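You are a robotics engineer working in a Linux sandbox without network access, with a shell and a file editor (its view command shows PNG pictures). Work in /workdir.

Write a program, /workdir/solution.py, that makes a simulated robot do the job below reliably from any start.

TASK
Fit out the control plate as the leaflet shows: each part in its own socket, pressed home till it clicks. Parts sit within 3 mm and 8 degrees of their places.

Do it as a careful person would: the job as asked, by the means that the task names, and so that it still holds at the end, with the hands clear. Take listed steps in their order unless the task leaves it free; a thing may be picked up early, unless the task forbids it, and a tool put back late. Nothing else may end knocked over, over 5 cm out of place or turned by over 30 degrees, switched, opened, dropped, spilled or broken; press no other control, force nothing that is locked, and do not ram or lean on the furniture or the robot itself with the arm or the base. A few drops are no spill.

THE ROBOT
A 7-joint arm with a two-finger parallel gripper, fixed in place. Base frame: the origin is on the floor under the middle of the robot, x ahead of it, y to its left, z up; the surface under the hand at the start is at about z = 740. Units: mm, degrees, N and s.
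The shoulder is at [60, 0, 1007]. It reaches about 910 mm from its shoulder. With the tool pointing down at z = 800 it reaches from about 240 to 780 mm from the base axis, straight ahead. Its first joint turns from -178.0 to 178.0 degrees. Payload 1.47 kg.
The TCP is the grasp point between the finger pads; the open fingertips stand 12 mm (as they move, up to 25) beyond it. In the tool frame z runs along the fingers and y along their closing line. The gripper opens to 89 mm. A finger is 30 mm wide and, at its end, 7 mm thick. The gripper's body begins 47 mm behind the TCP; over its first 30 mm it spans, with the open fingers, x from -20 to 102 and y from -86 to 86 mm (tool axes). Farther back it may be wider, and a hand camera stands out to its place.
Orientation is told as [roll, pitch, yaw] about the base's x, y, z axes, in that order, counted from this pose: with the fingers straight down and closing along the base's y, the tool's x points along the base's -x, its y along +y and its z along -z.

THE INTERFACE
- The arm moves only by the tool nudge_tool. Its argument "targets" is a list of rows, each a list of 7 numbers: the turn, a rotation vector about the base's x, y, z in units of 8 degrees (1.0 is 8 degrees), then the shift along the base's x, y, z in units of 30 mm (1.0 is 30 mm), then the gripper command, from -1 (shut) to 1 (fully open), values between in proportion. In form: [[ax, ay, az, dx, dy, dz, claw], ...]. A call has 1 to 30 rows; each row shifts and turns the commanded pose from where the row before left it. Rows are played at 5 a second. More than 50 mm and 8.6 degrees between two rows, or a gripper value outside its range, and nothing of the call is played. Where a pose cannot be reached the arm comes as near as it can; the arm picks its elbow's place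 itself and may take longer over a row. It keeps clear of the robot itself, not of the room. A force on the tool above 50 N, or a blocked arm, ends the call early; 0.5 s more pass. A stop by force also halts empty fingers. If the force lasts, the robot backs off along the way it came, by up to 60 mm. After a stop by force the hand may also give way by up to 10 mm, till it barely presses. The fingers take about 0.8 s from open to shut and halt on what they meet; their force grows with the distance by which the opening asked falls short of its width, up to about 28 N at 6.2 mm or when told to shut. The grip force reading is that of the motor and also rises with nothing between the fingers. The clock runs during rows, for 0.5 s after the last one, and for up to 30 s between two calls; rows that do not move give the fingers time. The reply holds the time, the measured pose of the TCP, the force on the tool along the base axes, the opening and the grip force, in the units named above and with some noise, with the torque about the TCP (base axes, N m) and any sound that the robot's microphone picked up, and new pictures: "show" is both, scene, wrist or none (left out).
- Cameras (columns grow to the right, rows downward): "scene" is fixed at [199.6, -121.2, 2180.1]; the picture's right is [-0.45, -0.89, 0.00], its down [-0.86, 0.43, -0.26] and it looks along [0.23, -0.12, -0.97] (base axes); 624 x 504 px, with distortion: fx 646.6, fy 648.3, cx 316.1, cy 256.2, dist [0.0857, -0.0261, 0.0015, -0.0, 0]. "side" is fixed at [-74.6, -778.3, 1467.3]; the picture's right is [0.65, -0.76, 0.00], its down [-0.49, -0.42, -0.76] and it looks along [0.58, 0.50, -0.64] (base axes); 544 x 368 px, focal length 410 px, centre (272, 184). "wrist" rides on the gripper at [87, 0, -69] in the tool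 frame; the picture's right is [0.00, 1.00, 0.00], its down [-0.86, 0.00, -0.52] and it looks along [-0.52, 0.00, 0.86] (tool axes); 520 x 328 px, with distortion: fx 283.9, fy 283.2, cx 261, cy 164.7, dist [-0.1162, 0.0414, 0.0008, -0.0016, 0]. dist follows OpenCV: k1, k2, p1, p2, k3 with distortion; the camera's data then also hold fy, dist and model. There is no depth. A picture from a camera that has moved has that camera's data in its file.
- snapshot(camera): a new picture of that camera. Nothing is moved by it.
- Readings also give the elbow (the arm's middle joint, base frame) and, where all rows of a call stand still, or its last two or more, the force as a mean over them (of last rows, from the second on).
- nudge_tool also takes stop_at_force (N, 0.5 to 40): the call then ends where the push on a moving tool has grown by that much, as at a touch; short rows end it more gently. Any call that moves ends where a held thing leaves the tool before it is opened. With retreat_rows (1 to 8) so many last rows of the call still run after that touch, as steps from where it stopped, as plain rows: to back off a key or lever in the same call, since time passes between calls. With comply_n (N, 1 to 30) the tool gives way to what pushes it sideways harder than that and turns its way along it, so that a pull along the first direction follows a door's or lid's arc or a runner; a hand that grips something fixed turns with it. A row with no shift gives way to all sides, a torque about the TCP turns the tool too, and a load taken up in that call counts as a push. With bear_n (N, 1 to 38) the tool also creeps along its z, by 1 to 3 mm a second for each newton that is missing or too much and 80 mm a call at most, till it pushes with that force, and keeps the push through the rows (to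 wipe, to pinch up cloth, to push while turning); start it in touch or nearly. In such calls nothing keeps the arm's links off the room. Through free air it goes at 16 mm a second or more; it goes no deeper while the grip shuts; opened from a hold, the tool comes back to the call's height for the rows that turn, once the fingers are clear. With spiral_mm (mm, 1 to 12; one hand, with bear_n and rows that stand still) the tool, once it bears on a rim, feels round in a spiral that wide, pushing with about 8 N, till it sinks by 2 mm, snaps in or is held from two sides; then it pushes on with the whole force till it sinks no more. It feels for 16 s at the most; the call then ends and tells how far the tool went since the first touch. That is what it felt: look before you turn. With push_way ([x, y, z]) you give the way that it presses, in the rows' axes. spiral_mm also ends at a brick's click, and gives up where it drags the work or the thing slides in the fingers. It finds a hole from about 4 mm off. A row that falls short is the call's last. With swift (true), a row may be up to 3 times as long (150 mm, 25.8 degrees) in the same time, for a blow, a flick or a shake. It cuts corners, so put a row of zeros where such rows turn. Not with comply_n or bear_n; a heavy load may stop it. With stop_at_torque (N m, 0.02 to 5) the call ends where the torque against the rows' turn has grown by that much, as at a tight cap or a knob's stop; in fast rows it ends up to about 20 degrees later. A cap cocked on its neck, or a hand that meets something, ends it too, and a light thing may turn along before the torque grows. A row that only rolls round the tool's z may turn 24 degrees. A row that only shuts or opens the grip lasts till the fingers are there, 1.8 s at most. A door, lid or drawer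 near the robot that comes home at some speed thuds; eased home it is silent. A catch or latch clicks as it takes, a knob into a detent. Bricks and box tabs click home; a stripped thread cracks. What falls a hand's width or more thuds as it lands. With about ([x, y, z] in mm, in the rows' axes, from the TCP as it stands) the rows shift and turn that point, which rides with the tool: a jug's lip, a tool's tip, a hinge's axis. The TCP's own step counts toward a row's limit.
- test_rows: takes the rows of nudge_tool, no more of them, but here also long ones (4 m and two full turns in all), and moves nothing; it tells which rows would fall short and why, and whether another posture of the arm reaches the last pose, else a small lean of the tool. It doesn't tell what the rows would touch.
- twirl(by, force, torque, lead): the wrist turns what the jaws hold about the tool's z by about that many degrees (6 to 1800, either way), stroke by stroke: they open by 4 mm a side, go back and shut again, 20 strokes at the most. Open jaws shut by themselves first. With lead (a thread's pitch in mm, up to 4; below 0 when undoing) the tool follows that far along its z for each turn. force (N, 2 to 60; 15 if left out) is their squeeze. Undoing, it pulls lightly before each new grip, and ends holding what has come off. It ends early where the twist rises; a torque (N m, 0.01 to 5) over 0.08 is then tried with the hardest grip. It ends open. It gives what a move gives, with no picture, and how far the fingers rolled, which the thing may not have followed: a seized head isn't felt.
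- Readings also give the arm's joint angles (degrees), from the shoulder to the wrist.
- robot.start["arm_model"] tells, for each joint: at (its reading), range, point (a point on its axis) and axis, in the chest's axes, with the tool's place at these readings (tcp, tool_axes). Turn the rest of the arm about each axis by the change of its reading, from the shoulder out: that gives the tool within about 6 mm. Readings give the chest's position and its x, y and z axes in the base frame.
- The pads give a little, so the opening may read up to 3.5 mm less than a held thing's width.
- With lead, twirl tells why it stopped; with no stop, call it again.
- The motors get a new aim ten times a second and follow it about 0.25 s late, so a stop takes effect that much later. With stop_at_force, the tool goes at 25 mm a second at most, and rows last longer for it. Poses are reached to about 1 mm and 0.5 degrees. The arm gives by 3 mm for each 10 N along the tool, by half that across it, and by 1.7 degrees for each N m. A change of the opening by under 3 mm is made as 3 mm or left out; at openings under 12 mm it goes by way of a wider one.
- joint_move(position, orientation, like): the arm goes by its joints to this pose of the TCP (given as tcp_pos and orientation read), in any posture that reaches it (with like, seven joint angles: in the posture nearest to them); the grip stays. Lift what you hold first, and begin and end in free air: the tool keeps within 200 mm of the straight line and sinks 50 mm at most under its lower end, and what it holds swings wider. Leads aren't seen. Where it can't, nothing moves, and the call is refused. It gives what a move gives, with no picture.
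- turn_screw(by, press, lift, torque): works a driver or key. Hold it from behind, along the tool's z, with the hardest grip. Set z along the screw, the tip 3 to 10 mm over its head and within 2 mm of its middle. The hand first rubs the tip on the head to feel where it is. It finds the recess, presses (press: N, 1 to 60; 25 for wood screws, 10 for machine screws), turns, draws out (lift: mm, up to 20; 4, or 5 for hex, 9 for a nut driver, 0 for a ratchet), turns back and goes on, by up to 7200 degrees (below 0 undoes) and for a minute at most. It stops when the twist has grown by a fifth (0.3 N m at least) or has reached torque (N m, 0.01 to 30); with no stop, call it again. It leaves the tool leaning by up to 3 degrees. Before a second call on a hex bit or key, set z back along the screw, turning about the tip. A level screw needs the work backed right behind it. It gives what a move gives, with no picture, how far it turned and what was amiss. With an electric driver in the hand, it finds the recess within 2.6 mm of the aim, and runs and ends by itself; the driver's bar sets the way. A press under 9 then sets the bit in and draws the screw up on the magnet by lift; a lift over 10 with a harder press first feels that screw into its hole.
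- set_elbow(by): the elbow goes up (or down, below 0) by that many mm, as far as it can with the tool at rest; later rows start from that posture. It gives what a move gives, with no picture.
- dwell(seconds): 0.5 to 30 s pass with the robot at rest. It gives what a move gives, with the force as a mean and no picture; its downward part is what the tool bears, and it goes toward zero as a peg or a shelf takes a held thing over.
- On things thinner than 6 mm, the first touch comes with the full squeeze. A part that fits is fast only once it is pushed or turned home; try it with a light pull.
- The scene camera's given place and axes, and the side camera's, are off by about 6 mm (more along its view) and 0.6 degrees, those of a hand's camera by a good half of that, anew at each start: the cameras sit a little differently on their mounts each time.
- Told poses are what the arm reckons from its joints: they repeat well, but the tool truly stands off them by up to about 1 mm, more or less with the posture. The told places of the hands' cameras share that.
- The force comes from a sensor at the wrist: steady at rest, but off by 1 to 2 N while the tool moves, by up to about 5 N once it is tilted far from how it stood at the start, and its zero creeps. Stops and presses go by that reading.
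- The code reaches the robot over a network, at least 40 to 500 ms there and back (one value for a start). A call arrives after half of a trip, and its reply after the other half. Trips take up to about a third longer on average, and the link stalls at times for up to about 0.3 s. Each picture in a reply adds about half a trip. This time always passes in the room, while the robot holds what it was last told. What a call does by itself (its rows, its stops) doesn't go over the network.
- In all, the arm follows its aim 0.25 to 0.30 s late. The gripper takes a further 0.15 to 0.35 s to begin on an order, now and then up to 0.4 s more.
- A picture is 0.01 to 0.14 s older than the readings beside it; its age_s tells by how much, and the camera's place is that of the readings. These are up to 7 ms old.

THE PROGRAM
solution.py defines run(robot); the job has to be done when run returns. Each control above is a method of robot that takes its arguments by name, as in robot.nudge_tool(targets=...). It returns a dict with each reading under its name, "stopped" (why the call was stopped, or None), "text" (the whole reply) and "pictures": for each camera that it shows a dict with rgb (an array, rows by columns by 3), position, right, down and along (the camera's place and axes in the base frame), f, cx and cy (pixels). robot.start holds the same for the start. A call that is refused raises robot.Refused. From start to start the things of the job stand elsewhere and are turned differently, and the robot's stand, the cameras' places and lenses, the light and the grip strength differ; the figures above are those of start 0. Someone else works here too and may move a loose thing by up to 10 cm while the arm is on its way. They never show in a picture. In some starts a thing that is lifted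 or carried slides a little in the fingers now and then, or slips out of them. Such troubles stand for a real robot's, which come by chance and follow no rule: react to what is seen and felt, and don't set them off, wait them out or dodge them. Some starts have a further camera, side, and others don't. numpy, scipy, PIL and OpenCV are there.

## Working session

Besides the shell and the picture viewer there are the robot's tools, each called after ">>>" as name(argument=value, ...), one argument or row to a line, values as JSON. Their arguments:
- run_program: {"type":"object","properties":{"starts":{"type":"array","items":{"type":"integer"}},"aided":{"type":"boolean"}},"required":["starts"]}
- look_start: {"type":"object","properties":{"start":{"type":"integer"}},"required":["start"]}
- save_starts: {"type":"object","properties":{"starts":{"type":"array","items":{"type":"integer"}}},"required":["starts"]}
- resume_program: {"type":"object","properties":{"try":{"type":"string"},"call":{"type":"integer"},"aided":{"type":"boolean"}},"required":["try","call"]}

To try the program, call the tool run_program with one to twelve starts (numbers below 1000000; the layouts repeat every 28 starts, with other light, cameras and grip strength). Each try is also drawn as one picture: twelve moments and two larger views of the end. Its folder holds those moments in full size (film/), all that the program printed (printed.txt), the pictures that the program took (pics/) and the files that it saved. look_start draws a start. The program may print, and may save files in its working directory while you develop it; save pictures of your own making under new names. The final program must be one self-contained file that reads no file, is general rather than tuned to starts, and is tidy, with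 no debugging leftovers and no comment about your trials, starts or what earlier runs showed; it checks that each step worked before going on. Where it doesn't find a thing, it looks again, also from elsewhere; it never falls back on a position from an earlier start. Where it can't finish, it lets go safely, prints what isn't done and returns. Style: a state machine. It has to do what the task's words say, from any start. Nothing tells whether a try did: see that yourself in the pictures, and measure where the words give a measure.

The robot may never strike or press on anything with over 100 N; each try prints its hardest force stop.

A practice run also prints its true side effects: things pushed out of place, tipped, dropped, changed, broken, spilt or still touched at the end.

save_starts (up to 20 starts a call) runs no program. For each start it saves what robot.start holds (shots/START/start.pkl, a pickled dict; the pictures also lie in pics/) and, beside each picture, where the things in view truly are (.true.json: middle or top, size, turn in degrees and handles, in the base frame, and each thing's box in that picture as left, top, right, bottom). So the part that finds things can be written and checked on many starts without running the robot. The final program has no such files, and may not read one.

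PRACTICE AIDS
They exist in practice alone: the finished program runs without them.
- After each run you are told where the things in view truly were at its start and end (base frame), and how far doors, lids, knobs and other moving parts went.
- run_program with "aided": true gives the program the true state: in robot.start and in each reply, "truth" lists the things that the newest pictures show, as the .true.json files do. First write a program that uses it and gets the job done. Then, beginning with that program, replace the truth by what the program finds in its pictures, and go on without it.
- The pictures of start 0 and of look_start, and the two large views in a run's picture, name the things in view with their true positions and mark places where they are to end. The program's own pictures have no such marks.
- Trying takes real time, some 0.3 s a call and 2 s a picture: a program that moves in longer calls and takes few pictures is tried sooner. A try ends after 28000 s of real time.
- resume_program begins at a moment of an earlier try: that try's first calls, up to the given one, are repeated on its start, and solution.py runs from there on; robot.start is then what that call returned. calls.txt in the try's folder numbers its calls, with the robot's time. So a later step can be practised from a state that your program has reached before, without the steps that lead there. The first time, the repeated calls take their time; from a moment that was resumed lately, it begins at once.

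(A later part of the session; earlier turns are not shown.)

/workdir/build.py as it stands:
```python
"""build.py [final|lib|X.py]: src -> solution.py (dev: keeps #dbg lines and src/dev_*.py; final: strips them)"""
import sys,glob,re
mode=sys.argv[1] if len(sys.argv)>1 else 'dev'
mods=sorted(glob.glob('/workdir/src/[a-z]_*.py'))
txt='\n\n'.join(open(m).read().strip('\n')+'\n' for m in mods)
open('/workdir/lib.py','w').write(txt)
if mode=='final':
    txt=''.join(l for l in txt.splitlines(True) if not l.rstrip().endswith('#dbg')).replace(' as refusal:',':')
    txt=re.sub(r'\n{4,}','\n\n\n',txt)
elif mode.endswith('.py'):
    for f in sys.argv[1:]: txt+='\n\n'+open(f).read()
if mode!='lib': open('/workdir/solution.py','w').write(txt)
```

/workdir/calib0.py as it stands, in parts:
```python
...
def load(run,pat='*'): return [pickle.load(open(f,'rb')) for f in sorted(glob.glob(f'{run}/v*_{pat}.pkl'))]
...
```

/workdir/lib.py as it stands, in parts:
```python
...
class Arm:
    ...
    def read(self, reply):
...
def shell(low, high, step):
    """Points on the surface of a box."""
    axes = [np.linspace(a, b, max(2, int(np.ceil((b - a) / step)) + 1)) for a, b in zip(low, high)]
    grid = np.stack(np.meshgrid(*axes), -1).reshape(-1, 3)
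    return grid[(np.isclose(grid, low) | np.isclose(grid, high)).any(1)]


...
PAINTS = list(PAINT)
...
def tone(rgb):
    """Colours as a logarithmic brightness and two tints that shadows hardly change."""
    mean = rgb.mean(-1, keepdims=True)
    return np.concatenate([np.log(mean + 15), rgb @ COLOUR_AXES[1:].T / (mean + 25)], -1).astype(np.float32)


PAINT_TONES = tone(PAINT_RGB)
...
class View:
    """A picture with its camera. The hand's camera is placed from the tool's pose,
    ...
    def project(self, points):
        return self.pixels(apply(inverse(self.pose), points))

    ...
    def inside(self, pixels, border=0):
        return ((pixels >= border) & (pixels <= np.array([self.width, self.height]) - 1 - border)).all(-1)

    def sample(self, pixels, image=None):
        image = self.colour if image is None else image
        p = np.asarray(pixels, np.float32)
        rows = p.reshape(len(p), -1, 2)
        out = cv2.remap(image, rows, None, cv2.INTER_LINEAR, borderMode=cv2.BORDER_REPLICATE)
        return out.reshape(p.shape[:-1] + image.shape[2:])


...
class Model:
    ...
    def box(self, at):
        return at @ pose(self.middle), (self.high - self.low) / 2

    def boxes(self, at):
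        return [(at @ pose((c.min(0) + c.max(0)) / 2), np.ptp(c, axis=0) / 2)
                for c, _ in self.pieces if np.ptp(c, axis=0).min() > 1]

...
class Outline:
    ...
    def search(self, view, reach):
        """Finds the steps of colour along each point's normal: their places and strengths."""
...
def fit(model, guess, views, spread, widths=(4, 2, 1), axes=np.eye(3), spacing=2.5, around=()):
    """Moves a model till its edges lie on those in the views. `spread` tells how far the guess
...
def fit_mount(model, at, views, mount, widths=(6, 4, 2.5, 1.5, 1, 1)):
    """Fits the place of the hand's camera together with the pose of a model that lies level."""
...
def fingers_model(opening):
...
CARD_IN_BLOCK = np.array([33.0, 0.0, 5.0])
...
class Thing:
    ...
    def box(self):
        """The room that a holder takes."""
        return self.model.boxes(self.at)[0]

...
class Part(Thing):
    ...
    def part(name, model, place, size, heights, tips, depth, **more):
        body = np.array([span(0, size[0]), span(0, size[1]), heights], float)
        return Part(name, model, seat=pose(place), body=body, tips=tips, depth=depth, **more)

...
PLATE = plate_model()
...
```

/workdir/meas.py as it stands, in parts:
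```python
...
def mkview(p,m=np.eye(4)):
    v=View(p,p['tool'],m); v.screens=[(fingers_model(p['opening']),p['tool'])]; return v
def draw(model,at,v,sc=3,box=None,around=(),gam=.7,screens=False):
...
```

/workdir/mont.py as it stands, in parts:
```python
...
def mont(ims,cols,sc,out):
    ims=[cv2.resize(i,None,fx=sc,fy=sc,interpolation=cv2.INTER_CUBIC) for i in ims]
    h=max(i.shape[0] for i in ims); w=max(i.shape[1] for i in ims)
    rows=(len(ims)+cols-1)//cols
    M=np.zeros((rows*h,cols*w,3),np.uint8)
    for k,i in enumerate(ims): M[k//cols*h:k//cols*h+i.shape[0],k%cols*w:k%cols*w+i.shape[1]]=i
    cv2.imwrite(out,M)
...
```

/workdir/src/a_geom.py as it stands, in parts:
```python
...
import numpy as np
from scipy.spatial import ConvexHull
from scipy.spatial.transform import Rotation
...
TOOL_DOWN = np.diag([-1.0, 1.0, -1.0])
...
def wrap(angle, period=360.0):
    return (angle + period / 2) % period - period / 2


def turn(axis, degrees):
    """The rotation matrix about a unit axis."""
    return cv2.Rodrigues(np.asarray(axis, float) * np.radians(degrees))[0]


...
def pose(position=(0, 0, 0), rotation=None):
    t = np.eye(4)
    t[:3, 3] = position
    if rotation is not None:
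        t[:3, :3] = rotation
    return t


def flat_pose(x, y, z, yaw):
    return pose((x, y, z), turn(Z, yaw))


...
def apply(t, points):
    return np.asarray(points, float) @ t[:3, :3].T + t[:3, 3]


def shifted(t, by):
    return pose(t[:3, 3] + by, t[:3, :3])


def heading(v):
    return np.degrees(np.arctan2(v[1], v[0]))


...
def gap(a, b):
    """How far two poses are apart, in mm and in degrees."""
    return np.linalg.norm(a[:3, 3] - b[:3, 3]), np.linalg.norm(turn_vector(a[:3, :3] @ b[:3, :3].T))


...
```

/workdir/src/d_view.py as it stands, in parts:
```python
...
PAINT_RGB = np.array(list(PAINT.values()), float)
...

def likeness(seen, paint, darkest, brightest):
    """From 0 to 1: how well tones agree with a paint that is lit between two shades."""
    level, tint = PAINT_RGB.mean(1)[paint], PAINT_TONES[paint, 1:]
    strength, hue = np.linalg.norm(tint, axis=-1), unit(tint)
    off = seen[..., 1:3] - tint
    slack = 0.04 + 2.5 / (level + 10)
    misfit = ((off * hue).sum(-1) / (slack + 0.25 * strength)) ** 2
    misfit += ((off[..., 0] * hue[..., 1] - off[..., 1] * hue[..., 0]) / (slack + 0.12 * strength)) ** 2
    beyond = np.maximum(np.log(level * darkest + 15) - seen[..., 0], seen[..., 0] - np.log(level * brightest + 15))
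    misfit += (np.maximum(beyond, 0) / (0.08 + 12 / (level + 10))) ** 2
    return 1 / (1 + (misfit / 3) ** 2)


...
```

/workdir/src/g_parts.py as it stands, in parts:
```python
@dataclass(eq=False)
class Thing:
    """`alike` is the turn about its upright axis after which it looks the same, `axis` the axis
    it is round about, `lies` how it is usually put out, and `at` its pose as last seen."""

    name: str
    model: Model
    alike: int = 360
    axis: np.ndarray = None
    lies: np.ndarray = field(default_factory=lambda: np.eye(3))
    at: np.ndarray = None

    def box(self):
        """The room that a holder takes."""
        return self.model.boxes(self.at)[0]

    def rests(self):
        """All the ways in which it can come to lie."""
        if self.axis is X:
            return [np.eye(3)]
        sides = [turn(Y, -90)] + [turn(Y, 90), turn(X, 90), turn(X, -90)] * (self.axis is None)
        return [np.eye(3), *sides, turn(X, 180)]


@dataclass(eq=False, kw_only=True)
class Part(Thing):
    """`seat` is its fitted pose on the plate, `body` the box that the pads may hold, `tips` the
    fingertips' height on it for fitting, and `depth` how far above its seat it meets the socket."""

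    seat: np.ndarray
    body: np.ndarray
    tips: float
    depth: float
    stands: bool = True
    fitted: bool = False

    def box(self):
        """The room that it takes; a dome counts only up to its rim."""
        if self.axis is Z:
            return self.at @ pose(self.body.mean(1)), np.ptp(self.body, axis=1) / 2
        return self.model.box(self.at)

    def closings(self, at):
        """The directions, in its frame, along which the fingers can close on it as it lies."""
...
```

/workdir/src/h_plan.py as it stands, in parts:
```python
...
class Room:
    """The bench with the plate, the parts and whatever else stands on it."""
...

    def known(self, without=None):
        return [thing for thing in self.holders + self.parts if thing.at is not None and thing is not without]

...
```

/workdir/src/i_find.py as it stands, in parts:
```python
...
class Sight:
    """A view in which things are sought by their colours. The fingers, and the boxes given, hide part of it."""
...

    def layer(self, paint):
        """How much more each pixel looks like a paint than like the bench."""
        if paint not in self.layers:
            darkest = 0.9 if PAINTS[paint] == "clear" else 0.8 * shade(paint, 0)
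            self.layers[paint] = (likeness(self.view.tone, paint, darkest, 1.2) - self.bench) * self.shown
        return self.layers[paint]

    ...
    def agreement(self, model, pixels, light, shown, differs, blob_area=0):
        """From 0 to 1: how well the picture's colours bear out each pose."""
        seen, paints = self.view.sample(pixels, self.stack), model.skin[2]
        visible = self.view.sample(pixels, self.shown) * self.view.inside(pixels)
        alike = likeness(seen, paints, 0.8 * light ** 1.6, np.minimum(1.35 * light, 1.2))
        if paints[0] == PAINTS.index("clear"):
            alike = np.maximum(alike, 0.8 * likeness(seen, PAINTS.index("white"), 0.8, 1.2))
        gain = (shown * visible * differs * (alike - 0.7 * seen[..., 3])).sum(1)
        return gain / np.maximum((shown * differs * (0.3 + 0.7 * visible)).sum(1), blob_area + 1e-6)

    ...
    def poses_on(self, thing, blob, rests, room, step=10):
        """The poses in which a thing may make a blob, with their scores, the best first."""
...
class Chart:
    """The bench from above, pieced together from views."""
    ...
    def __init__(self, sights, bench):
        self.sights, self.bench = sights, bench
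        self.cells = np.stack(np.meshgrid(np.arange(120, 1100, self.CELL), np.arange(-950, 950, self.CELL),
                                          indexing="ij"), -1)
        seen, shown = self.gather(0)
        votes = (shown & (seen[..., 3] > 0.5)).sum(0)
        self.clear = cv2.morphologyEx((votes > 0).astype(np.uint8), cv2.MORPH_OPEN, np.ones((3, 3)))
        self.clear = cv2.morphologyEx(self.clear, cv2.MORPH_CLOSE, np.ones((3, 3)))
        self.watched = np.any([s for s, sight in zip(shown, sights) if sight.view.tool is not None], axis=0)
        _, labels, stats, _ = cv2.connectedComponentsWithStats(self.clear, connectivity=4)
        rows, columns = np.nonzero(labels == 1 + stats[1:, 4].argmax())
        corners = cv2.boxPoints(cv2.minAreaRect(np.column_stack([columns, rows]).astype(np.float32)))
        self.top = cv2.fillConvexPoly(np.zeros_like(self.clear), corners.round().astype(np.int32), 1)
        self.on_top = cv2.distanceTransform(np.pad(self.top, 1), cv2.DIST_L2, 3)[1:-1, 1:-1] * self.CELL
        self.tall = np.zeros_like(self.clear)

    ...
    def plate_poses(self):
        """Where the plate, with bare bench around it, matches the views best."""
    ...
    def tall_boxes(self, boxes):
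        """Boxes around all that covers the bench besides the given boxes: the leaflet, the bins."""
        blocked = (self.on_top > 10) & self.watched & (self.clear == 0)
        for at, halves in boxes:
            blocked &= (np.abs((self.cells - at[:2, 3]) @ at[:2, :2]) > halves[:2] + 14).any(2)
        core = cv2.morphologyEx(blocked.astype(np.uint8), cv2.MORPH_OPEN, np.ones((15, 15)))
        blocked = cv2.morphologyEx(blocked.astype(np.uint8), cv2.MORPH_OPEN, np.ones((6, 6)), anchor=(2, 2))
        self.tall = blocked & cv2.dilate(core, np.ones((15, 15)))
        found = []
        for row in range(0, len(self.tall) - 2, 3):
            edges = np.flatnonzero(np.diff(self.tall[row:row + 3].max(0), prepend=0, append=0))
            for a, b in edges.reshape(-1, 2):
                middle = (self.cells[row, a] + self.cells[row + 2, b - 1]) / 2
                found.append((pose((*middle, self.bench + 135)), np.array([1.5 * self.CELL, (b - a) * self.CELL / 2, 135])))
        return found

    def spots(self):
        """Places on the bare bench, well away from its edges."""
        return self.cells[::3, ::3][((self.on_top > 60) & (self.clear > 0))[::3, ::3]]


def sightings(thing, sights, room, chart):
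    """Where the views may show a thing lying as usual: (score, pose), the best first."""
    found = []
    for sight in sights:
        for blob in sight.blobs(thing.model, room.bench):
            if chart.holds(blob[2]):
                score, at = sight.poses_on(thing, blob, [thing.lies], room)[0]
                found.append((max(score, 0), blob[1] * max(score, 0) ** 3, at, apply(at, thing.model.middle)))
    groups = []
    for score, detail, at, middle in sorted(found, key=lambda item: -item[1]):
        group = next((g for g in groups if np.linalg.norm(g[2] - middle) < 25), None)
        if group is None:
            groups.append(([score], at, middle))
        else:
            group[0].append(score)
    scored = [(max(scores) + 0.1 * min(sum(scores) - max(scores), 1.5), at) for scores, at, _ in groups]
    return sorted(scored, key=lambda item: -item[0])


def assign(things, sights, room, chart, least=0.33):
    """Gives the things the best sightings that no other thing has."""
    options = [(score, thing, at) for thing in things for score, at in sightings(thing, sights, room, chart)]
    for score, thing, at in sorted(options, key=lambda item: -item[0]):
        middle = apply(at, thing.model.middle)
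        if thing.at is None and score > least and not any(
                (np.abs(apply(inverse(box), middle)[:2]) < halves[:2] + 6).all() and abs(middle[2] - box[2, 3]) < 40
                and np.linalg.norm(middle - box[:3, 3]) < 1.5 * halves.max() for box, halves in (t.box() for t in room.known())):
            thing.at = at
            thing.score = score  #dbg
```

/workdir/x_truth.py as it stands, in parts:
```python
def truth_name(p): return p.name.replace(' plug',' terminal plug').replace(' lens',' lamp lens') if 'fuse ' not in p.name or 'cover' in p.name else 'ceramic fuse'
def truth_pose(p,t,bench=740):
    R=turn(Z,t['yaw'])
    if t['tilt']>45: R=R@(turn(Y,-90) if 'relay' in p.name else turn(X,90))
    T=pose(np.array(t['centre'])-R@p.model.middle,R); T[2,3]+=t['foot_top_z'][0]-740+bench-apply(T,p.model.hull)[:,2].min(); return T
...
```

```bash
cd /workdir && cat >> src/i_find.py <<'E'


def find_plate(chart, views):
    """The best fit of the plate to the views."""
    poses = chart.plate_poses()
    other = next(at for at in poses if gap(at, poses[0])[1] > 60)
    return max((fit(PLATE, at, views, (10, 10, 2, 0.1, 0.1, 4), (5, 3, 1.5), spacing=4) for at in (poses[0], other)),
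               key=lambda found: found.support)


def take_stock(room, views):
    """Enters in the room what views from high above show; returns the chart."""
    chart = Chart([Sight(view) for view in views], room.bench)
    plate = [(room.plate @ pose(Z * 10), np.array([140.0, 85.0, 10.0]))]
    chart.tall_boxes(plate + [(flat_pose(*h.at[:3, 3], 0), np.full(3, 60.0)) for h in room.holders if h.at is not None])
    return chart
E
python3 - <<'E'
s=open('/workdir/src/i_find.py').read()
a=s.index('def take_stock')
s=s[:a]+'''def take_stock(room, views, chart):
    """Enters in the room the loose things and the obstacles that views from high above show."""
    fixed = [PLATE.box(room.plate)]
    sights = [Sight(view, room.fixed_boxes()) for view in views]
    chart.tall[:] = 0
    assign(room.holders, sights, room, chart, 0.45)
    card = next(part for part in room.parts if not part.stands)
    if card.at is None and room.holders[0].at is not None:
        card.at = room.holders[0].at @ pose(CARD_IN_BLOCK)
    chart.tall_boxes(fixed + [thing.box() for thing in room.known()])
    sights = [Sight(view, room.fixed_boxes() + [thing.box() for thing in room.known()]) for view in views]
    assign([part for part in room.parts if part.at is None and part.stands], sights, room, chart)
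    room.fixtures = chart.tall_boxes(fixed + [thing.box() for thing in room.known()])
    room.spots = chart.spots()
'''
open('/workdir/src/i_find.py','w').write(s)
s=open('/workdir/src/h_plan.py').read()
s=s.replace('''    def known(self''','''    def fixed_boxes(self):
        return PLATE.boxes(self.plate) + [part.box() for part in self.parts if part.fitted]

    def known(self''')
open('/workdir/src/h_plan.py','w').write(s)
E
cat > tsurvey.py <<'E'
from meas import *
import json
exec(open('x_truth.py').read())
def views_of(src):
    if src.isdigit():
        st=pickle.load(open(f'shots/{src}/start.pkl','rb')); T=pose(st['tcp_pos'],Rotation.from_euler('xyz',st['orientation'],degrees=True).as_matrix()@TOOL_DOWN)
        P=[dict(st['pictures']['scene'],tool=None),dict(st['pictures']['wrist'],tool=T,opening=88.8)]; s=int(src)
    else: P=load(src)[:8]; s=int(src.split('start')[1])%28
    things=[]
    for f in glob.glob(f'shots/{s}/pics/*.true.json'): things+=json.load(open(f))['things']
    if not src.isdigit(): things=[t for p in P for t in p.get('truth') or []] or things
    V=[]
    for p in P:
        v=View(p,p['tool'])
        if p['tool'] is not None: v.screens=[(fingers_model(p['opening']),p['tool'])]
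        V.append(v)
    return V,things
ims=[]
for src in sys.argv[1:]:
    V,things=views_of(src); t0=time.time(); room=Room(None); chart=Chart([Sight(v) for v in V],740.); F=find_plate(chart,[v for v in V if v.tool is not None or src.isdigit()]); room.plate=F.pose; t1=time.time()
    take_stock(room,V,chart); t=[t for t in things if t['name']=='control plate'][0]
    out=[f'plate {F.support:.2f}/{np.linalg.norm(F.pose[:2,3]-t["centre"][:2]):.0f}/{wrap(heading(F.pose[:3,0])-t["yaw"]):.0f}']
    for p in room.holders+room.parts:
        c=[t for t in things if t['name']==(p.name if p in room.holders else truth_name(p))]; nm=''.join(w[:2] for w in p.name.split())
        if p.at is None: out.append(nm+' MISSING'); continue
        if not c: out.append(f'{nm} {getattr(p,"score",0):.2f}/?'); continue
        m=apply(p.at,p.model.middle); t=min(c,key=lambda t:np.linalg.norm(m[:2]-t['centre'][:2])); d=np.linalg.norm(m[:2]-t['centre'][:2])
        a=abs(wrap(heading((p.at[:3,:3]@p.lies.T)[:,0])-t['yaw'],p.alike)) if p.alike>30 else 0
        out.append(f'{nm} {getattr(p,"score",0):.2f}'+(f'/{d:.0f}mm' if d>5 else '')+(f'/{a:.0f}d' if a>10 else ''))
    print(src[-8:],' '.join(out),'| %.0f+%.0fs'%(t1-t0,time.time()-t1),flush=True)
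    s=chart.sights[0]; g=np.dstack([chart.cells,np.full(chart.cells.shape[:2],740.)]); im=s.view.sample(s.view.project(g),s.view.rgb)[:,:,::-1].copy()
    im[chart.top==0]//=2; im[(chart.clear==0)&(chart.top>0),2]=200; im[chart.tall>0,0]=255; im[chart.tall>0,2]=255; im[chart.watched==0,1]//=2
    im=cv2.resize(im,None,fx=2,fy=2)
    for b,h in [t.box() for t in room.known()]+[PLATE.box(room.plate)]:
        u=(apply(b,shell(-h,h,999))[:,:2]-chart.cells[0,0])/2.5; cv2.polylines(im,[cv2.convexHull(u[:,::-1].round().astype(np.int32))],True,(0,255,0))
    ims.append(im[::-1,::-1])
mont(ims[:6],2,1 if len(ims)<5 else .8,'/tmp/m.png')
E
python3 build.py lib; timeout 500 python3 tsurvey.py runs/011_start*
```

```text
_start10 plate 0.62/4/0 plbl 0.88/9mm fucr 1.12 cobo 0.87 flca 0.00/8mm orre 0.96/7mm blre 0.95 yere 1.01 grpl 0.97 brpl 0.97 whpl 1.09 fu1 1.00 fu2 0.88 fuco 1.09/6mm rele 0.74/9mm grle 0.95 tikn 0.96/7mm | 1+4s
_start16 plate 0.59/4/0 plbl 0.92/9mm fucr 1.07 cobo 0.82 flca 0.00/9mm orre 0.95 blre 0.97/5mm yere 1.10/5mm grpl 1.09/7mm brpl 1.03/91d whpl 0.89 fu1 0.98/9mm fu2 0.96 fuco 1.02/6mm rele 0.93 grle 1.02/6mm tikn 0.83/5mm | 1+4s
1_start2 plate 0.59/7/-0 plbl 0.90/7mm fucr 1.12/9mm cobo 0.72/8mm flca 0.00/8mm orre 0.86/6mm blre 0.95/11mm yere 1.00/7mm/175d grpl 1.09/7mm brpl 0.97/6mm whpl 1.05/8mm fu1 0.98/9mm fu2 0.98/7mm fuco 1.02/15mm rele 0.83/15mm grle 0.92/7mm tikn 0.83/13mm/38d | 1+4s
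_start23 plate 0.63/3/-0 plbl 0.77 fucr 0.94/5mm cobo 0.72 flca 0.00 orre MISSING blre 1.01 yere 0.80/267mm/126d grpl 1.09 brpl 1.02 whpl 1.00 fu1 0.84 fu2 0.80 fuco 0.92/5mm rele 0.98/5mm grle 1.01 tikn 0.74/150d | 1+3s
```

View /tmp/m.png

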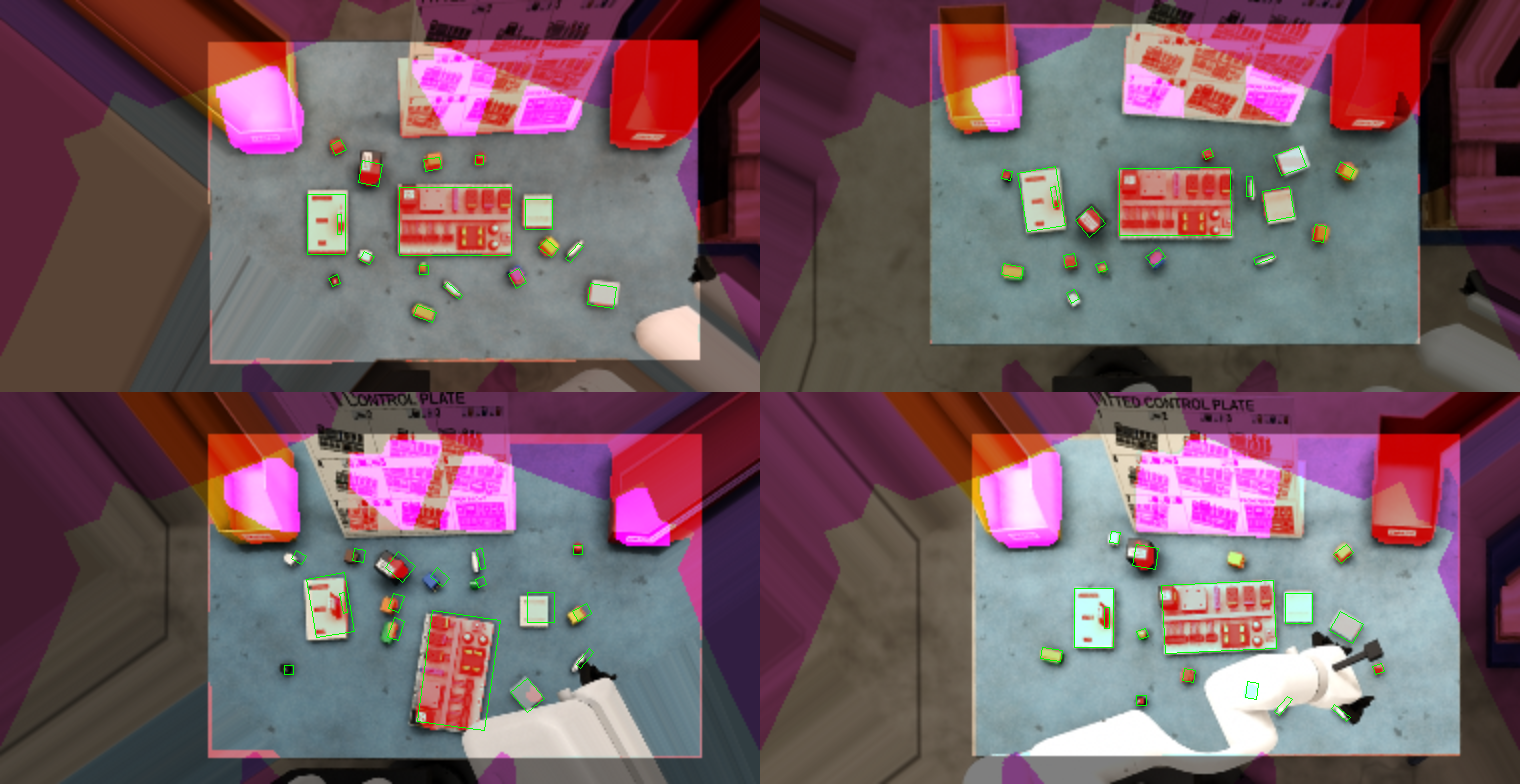

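```bash
cd /workdir && python3 - <<'E'
s=open('src/i_find.py').read()
s=s.replace('''        self.watched = np.any([s for s, sight in zip(shown, sights) if sight.view.tool is not None], axis=0)
''','').replace("(self.on_top > 10) & self.watched & (self.clear == 0)","(self.on_top > 10) & (self.clear == 0)")
a=s.index('def assign('); b=s.index('def find_plate')
s=s[:a]+'''def assign(things, sights, room, chart, least=0.3):
    """Shares out the sightings among the things so that they agree best."""
    places, options = [], {}
    for row, thing in enumerate(things):
        for score, at in sightings(thing, sights, room, chart):
            middle = apply(at, thing.model.middle)[:2]
            column = next((k for k, place in enumerate(places) if np.linalg.norm(place - middle) < 25), len(places))
            places += [middle] * (column == len(places))
            options.setdefault((row, column), (score, at))
    scores = np.zeros((len(things), len(places) + 1))
    for cell, (score, _) in options.items():
        scores[cell] = score if score > least else 0
    for row, column in zip(*linear_sum_assignment(scores, maximize=True)):
        if scores[row, column]:
            things[row].at = options[row, column][1]
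            things[row].score = scores[row, column]  #dbg


'''+s[b:]
s=s.replace("assign(room.holders, sights","assign([holder for holder in room.holders if holder.at is None], sights")
open('src/i_find.py','w').write(s)
s=open('src/a_geom.py').read()
s=s.replace("from scipy.spatial import","from scipy.optimize import linear_sum_assignment\nfrom scipy.spatial import")
open('src/a_geom.py','w').write(s)
E
sed -i 's/; im\[chart.watched==0,1\]\/\/=2//' tsurvey.py; python3 build.py lib
cat > /tmp/t.py <<'E'
from meas import *
for p in load('runs/011_start23'):
    v=View(p,p['tool'])
    for n,c in (('or',(690,-505,762)),('ye',(674,-244,762))):
        u=v.project(np.array(c,float)).round().astype(int)
        if v.inside(u,8):
            w=v.rgb[u[1]-6:u[1]+7,u[0]-6:u[0]+7].reshape(-1,3).astype(int); k=np.argsort(w[:,2]-w[:,0])[:25]; print(p['tag'],n,np.median(w[k],0),v.bench,np.median(v.tone[u[1]-6:u[1]+7,u[0]-6:u[0]+7].reshape(-1,3)[k],0))
print(PAINT_TONES[PAINTS.index('orange')],PAINT_TONES[PAINTS.index('yellow')])
E
python3 -c "exec(open('/tmp/t.py').read())"; timeout 250 python3 tsurvey.py runs/011_start23 0 1 3 4 5 6 7 8 9 11 12 13 >/tmp/a.txt & timeout 250 python3 tsurvey.py 14 15 17 18 19 20 21 22 23 24 25 26 27 > /tmp/b.txt; wait; cat /tmp/a.txt /tmp/b.txt | python3 -c "
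import sys,re
for l in sys.stdin:
    w=l.split(); print(w[0],w[2],*[a+' '+b for a,b in zip(w[3::2],w[4::2]) if 'MISS' in b or (re.search(r'/(\d+)mm',b) and int(re.search(r'/(\d+)mm',b)[1])>22) or (b[0]=='0' and 0<float(b[:4])<.55)])"
```

```text
scene or [250. 190. 114.] [149.61 174.57 180.61] [5.04 0.2  0.47]
scene ye [254. 254. 129.] [149.61 174.57 180.61] [ 5.26 -0.06  0.47]
wrist or [255. 183.  99.] [171.4  184.4  183.55] [4.98 0.19 0.5 ]
wrist or [255. 186.  71.] [165.13 181.46 181.66] [5.   0.2  0.67]
wrist ye [255. 245. 101.] [165.13 181.46 181.66] [ 5.15 -0.09  0.56]
scene or [243. 187. 107.] [178.36 203.99 208.92] [4.89 0.15 0.44]
scene ye [255. 238. 124.] [178.36 203.99 208.92] [ 4.93 -0.02  0.49]
[5.09 0.51 0.81] [5.25 0.11 0.76]
_start23 0.63/3/-0
0 0.63/5/1
1 0.55/6/0 plbl 0.46
3 0.60/7/-0 rele 0.53/9mm tikn 0.75/269mm/49d
4 0.40/8/1 tikn 0.42/17mm
5 0.47/8/-1 tikn 0.44/259mm/104d
6 0.55/8/0 tikn 0.68/218mm/32d
7 0.40/3/-0 fu1 0.65/25mm tikn 0.72/378mm/179d
8 0.48/4/0 flca 0.00/27mm blre MISSING grpl 0.78/24mm tikn 0.70/166mm/160d
9 0.52/1/0 cobo 0.47/9mm tikn 0.54/8mm
11 0.51/2/0
12 0.59/4/1
13 0.47/3/0 fu2 0.88/555mm/89d tikn 0.60/657mm/44d
14 0.44/4/-1 rele 0.47/16mm
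15 0.69/2/0 brpl 0.30/656mm/61d
17 0.51/5/-0
18 0.59/3/-0 tikn 0.75/356mm/128d
19 0.47/2/0 plbl 0.50/8mm orre MISSING whpl 0.42/9mm fu1 0.53/16mm fu2 0.42/16mm
20 0.53/6/0 cobo 0.42/7mm orre 0.69/25mm blre 0.66/25mm yere 0.76/24mm fuco 0.72/29mm tikn 0.57/157mm/118d
21 0.26/338/-5 cobo MISSING
22 0.34/307/-5 cobo 0.48/8mm tikn 0.46/157mm/98d
23 0.50/4/-0 cobo 0.48/7mm
24 0.53/4/0
25 0.49/3/-1 tikn 0.53/160d
26 0.69/9/0 cobo 0.54/15mm
27 0.57/26/-0 flca 0.00/23mm blre 0.74/24mm fu1 0.87/24mm fu2 0.85/25mm fuco 0.78/27mm grle 0.61/23mm tikn 0.64/401mm/14d
```

```bash
cd /workdir && python3 - <<'E'
s=open('src/d_view.py').read()
s=s.replace('''def likeness(seen, paint, darkest, brightest):
    """From 0 to 1: how well tones agree with a paint that is lit between two shades."""
    level, tint = PAINT_RGB.mean(1)[paint], PAINT_TONES[paint, 1:]
''','''def likeness(seen, rgb, darkest, brightest):
    """From 0 to 1: how well tones agree with a colour that is lit between two shades."""
    level, tint = rgb.mean(-1), tone(rgb)[..., 1:]
''')
open('src/d_view.py','w').write(s)
s=open('src/i_find.py').read()
s=s.replace('''    def layer(self, paint):''','''    def likeness(self, seen, paint, darkest, brightest):
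        """As `likeness`, allowing for a strong colour that is brighter than the camera can tell."""
        rgb = PAINT_RGB[paint]
        clipped = np.minimum(rgb, 255 * PAINT_RGB[0] / self.view.bench)
        clipped = np.where(rgb.min(-1, keepdims=True) < 110, clipped, rgb)
        alike = likeness(seen, rgb, darkest, brightest)
        return alike if (clipped == rgb).all() else np.maximum(alike, likeness(seen, clipped, 0.85, 1.15))

    def layer(self, paint):''')
s=s.replace("(likeness(self.view.tone, paint, darkest, 1.2)","(self.likeness(self.view.tone, paint, darkest, 1.2)")
s=s.replace("alike = likeness(seen, paints, 0.8","alike = self.likeness(seen, paints, 0.8").replace("0.8 * likeness(seen, PAINTS","0.8 * self.likeness(seen, PAINTS")
s=s.replace('''                found.append((max(score, 0), blob[1] * max(score, 0) ** 3, at,''','''                score = max(score, 0) * (0.75 if sight.view.tool is None else 1)
                found.append((score, blob[1] * score ** 3, at,''')
s+='''

@dataclass
class Found:
    pose: np.ndarray
    support: float
    colour: float

    @property
    def merit(self):
        return self.support + self.colour

    @property
    def convincing(self):
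        return self.support > 0.4 and self.colour > 0.4 and self.merit > 1.0


def same_turn(thing, a, b, within=25):
    """Whether two poses of a thing have, as far as can be seen, the same orientation."""
    return any(gap(a @ pose(rotation=turn(Z, spin)), b)[1] < within for spin in range(0, 360, thing.alike))


def refine(part, at, sight, around=(), spread=(6, 6, 0.3, 0.2, 0.2, 10), widths=(5, 2.5, 1.2)):
    """Fits a part's edges from a rough pose, and judges the result."""
    found = fit(part.model, at, [sight.view], spread, widths, spacing=1.8, around=around)
    if part.axis is Z and part.alike == 360 and at[2, 2] > 0.9:
        turned = [found.pose @ pose(rotation=turn(Z, spin)) for spin in range(0, 360, 5)]
        found = fit(part.model, turned[sight.score(part.model, turned).argmax()], [sight.view], spread, (2, 1.2, 1),
                    spacing=1.2, around=around)
    return Found(found.pose, found.support, sight.score(part.model, [found.pose])[0])


def locate(part, sight, room, near, reach):
    """The best pose for a part that lies within reach of a place, with a liking for the expected one."""
    guesses = []
    if part.at is not None:
        middle = apply(part.at, part.model.middle)
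        close = [flat_pose(*(middle + (dx, dy, 0)), spin) @ pose(-middle) @ part.at
                 for dx, dy, spin in itertools.product(range(-8, 9, 4), range(-8, 9, 4), (0, -8, 8))]
        guesses = [close[sight.score(part.model, close).argmax()]]
        if not part.stands:
            guesses.append(guesses[0] @ pose(rotation=turn(Z, 180)))
    rests = [rest for rest in part.rests() if part.stands or abs(rest[2, 2]) < 0.5]
    blobs = [blob for blob in sight.blobs(part.model, room.bench) if np.linalg.norm(blob[2][:2] - near[:2]) < reach]
    options = sorted((option for blob in blobs for option in sight.poses_on(part, blob, rests, room)), key=lambda o: -o[0])
    for score, at in options:
        if len(guesses) == 12 or score < max(0.25, options[0][0] - 0.2):
            break
        if not any(gap(at, other)[0] < 6 and same_turn(part, at, other) for other in guesses):
            guesses.append(at)

    def liking(found):
        usual = found.pose[2, :3] @ part.lies[2] > 0.9
        expected = part.at is not None and same_turn(part, found.pose, part.at)
        return found.merit + 0.06 * (usual and not part.dropped) + 0.1 * (expected and part.known)

    results = sorted((refine(part, at, sight) for at in guesses), key=liking, reverse=True)
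    locate.results = results  #dbg
    return results[0] if results else None
'''
open('src/i_find.py','w').write(s)
s=open('src/g_parts.py').read()
s=s.replace("    fitted: bool = False\n","    known: bool = False\n    dropped: bool = False\n    fitted: bool = False\n")
open('src/g_parts.py','w').write(s)
E
python3 build.py lib
cat > tloc.py <<'E'
from meas import *
exec(open('x_truth.py').read())
rng=np.random.default_rng(0); ims=[]
for run in sys.argv[1:]:
    P=load(run); room=Room(None); b=View(P[0],P[0]['tool']).bench
    if 'mount' in P[-1]: m=P[-1]['mount']; room.plate=P[-1]['plate']
    else:
        t=[t for t in P[0]['truth'] if t['name']=='control plate'][0]; m,F=fit_mount(PLATE,flat_pose(*t['centre'][:2],740,t['yaw']),[mkview(p) for p in P if p['tag']=='plate'],np.eye(4)); room.plate=F.pose
    room.bench=room.plate[2,3]; res={}
    for p in P:
        for part in room.parts[:9]+room.parts[10:]:
            if p['tag'] not in (part.name,truth_name(part).replace(' ','_')): continue
            v=View(p,p['tool'],m,b); v.screens=[(fingers_model(p['opening']),p['tool'])]; ts=[t for t in p['truth'] if t['name']==truth_name(part)]
            if not ts: continue
            t=min(ts,key=lambda t:np.linalg.norm(v.project(np.array(t['centre']))-[261,145])); T=truth_pose(part,t,room.bench); S=Sight(v,room.fixed_boxes())
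            part.at=None if part.stands else shifted(T,(*rng.normal(0,3,2),0)); part.dropped=True; t0=time.time()
            F=locate(part,S,room,T[:3,3],50)
            if F is None: res.setdefault(part.name,[]).append('none'); ims.append(draw(part.model,T,v,160)); continue
            ok=lambda F:same_turn(part,F.pose,T,12) and np.linalg.norm(apply(F.pose,part.model.middle)-apply(T,part.model.middle))<2.5
            good=[f for f in locate.results if ok(f)]; bad=[f for f in locate.results if not ok(f)]
            res.setdefault(part.name,[]).append(('%d+%d'%(100*good[0].support,100*good[0].colour) if good else 'X%d+%d'%(100*F.support,100*F.colour))+('(%+d)'%(100*(good[0].merit-bad[0].merit)) if good and bad else ''))
            if not ok(F) or not F.convincing: ims.append(draw(part.model,F.pose,v,160))
    for k,r in res.items(): print(k[:12],*r)
if ims: mont(ims[:32],8,1,'/tmp/m.png')
E
timeout 550 python3 tloc.py runs/008_start1 runs/010_start5 > /tmp/a.txt; cat /tmp/a.txt
```

```text
control box none none X43+82 none 70+53(+59) X22+60 85+77(+45) 87+81(+45)
orange relay none 72+69(+1) 64+94(+6) 78+40(+0) 63+95(+6)
blue relay 59+88(+9) 59+84(+0) 69+90(+3) 63+96(+2) 64+92(+5) 77+90(+0) 74+96(+6) 70+97(+8)
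yellow relay 62+70(+3) X37+74 68+78(+1) 63+59(+2) 80+92(+0) 74+97(+4)
flame card 63+64(+8) X45+51 60+58(+23) 67+63(+22) 67+60(+16) 74+45(+13) 73+44(+5) 68+41(+3)
green plug 65+78(+6) 69+89(+6) 67+93(+2) 65+98(+4)
brown plug 70+93(+11) 64+68(+50) 70+89(+11) 74+83(+1) 79+85(+11) 75+81(+5) 69+84(+7) 70+93(+5)
white plug 69+97(+12) 63+92(+11) 69+94(+12) 69+93(+5) 73+96(+9) 74+96(+11) 73+97(+3) 76+99(+6)
fuse 1 X15+45 64+65(+70) X24+54 66+70 63+76 74+88 73+86 X26+60 62+59(+53) 56+42 62+63(+55) 62+73 65+76 76+78
red lens 85+77(+31) X86+89 89+84(+41) 89+86(+38) X85+81 83+89(+7) 78+93(+1)
green lens 77+75(+35) 86+72(+33) X83+82 81+89(+33) 78+88(+16) X80+80 74+86(-4) 87+94(+16)
timer knob X65+60 78+76(+1) X79+78 77+70(+0) 82+77(+5) 69+79(+2) 86+89(+7)
control box 84+64(+63)
flame card X49+47
orange relay 69+87(+5) 84+72(-2)
blue relay 72+81(+0)
yellow relay 66+96(+4) 84+83(-1)
green plug 72+90(+0) 56+98(+1) 57+85(+9)
brown plug 61+91(+2) 77+73(+3)
white plug 72+93(+4) 72+97(+3)
fuse 1 73+79
fuse cover 66+90(+0)
red lens X82+76
green lens 76+85(+17)
timer knob 83+72(+7)
```

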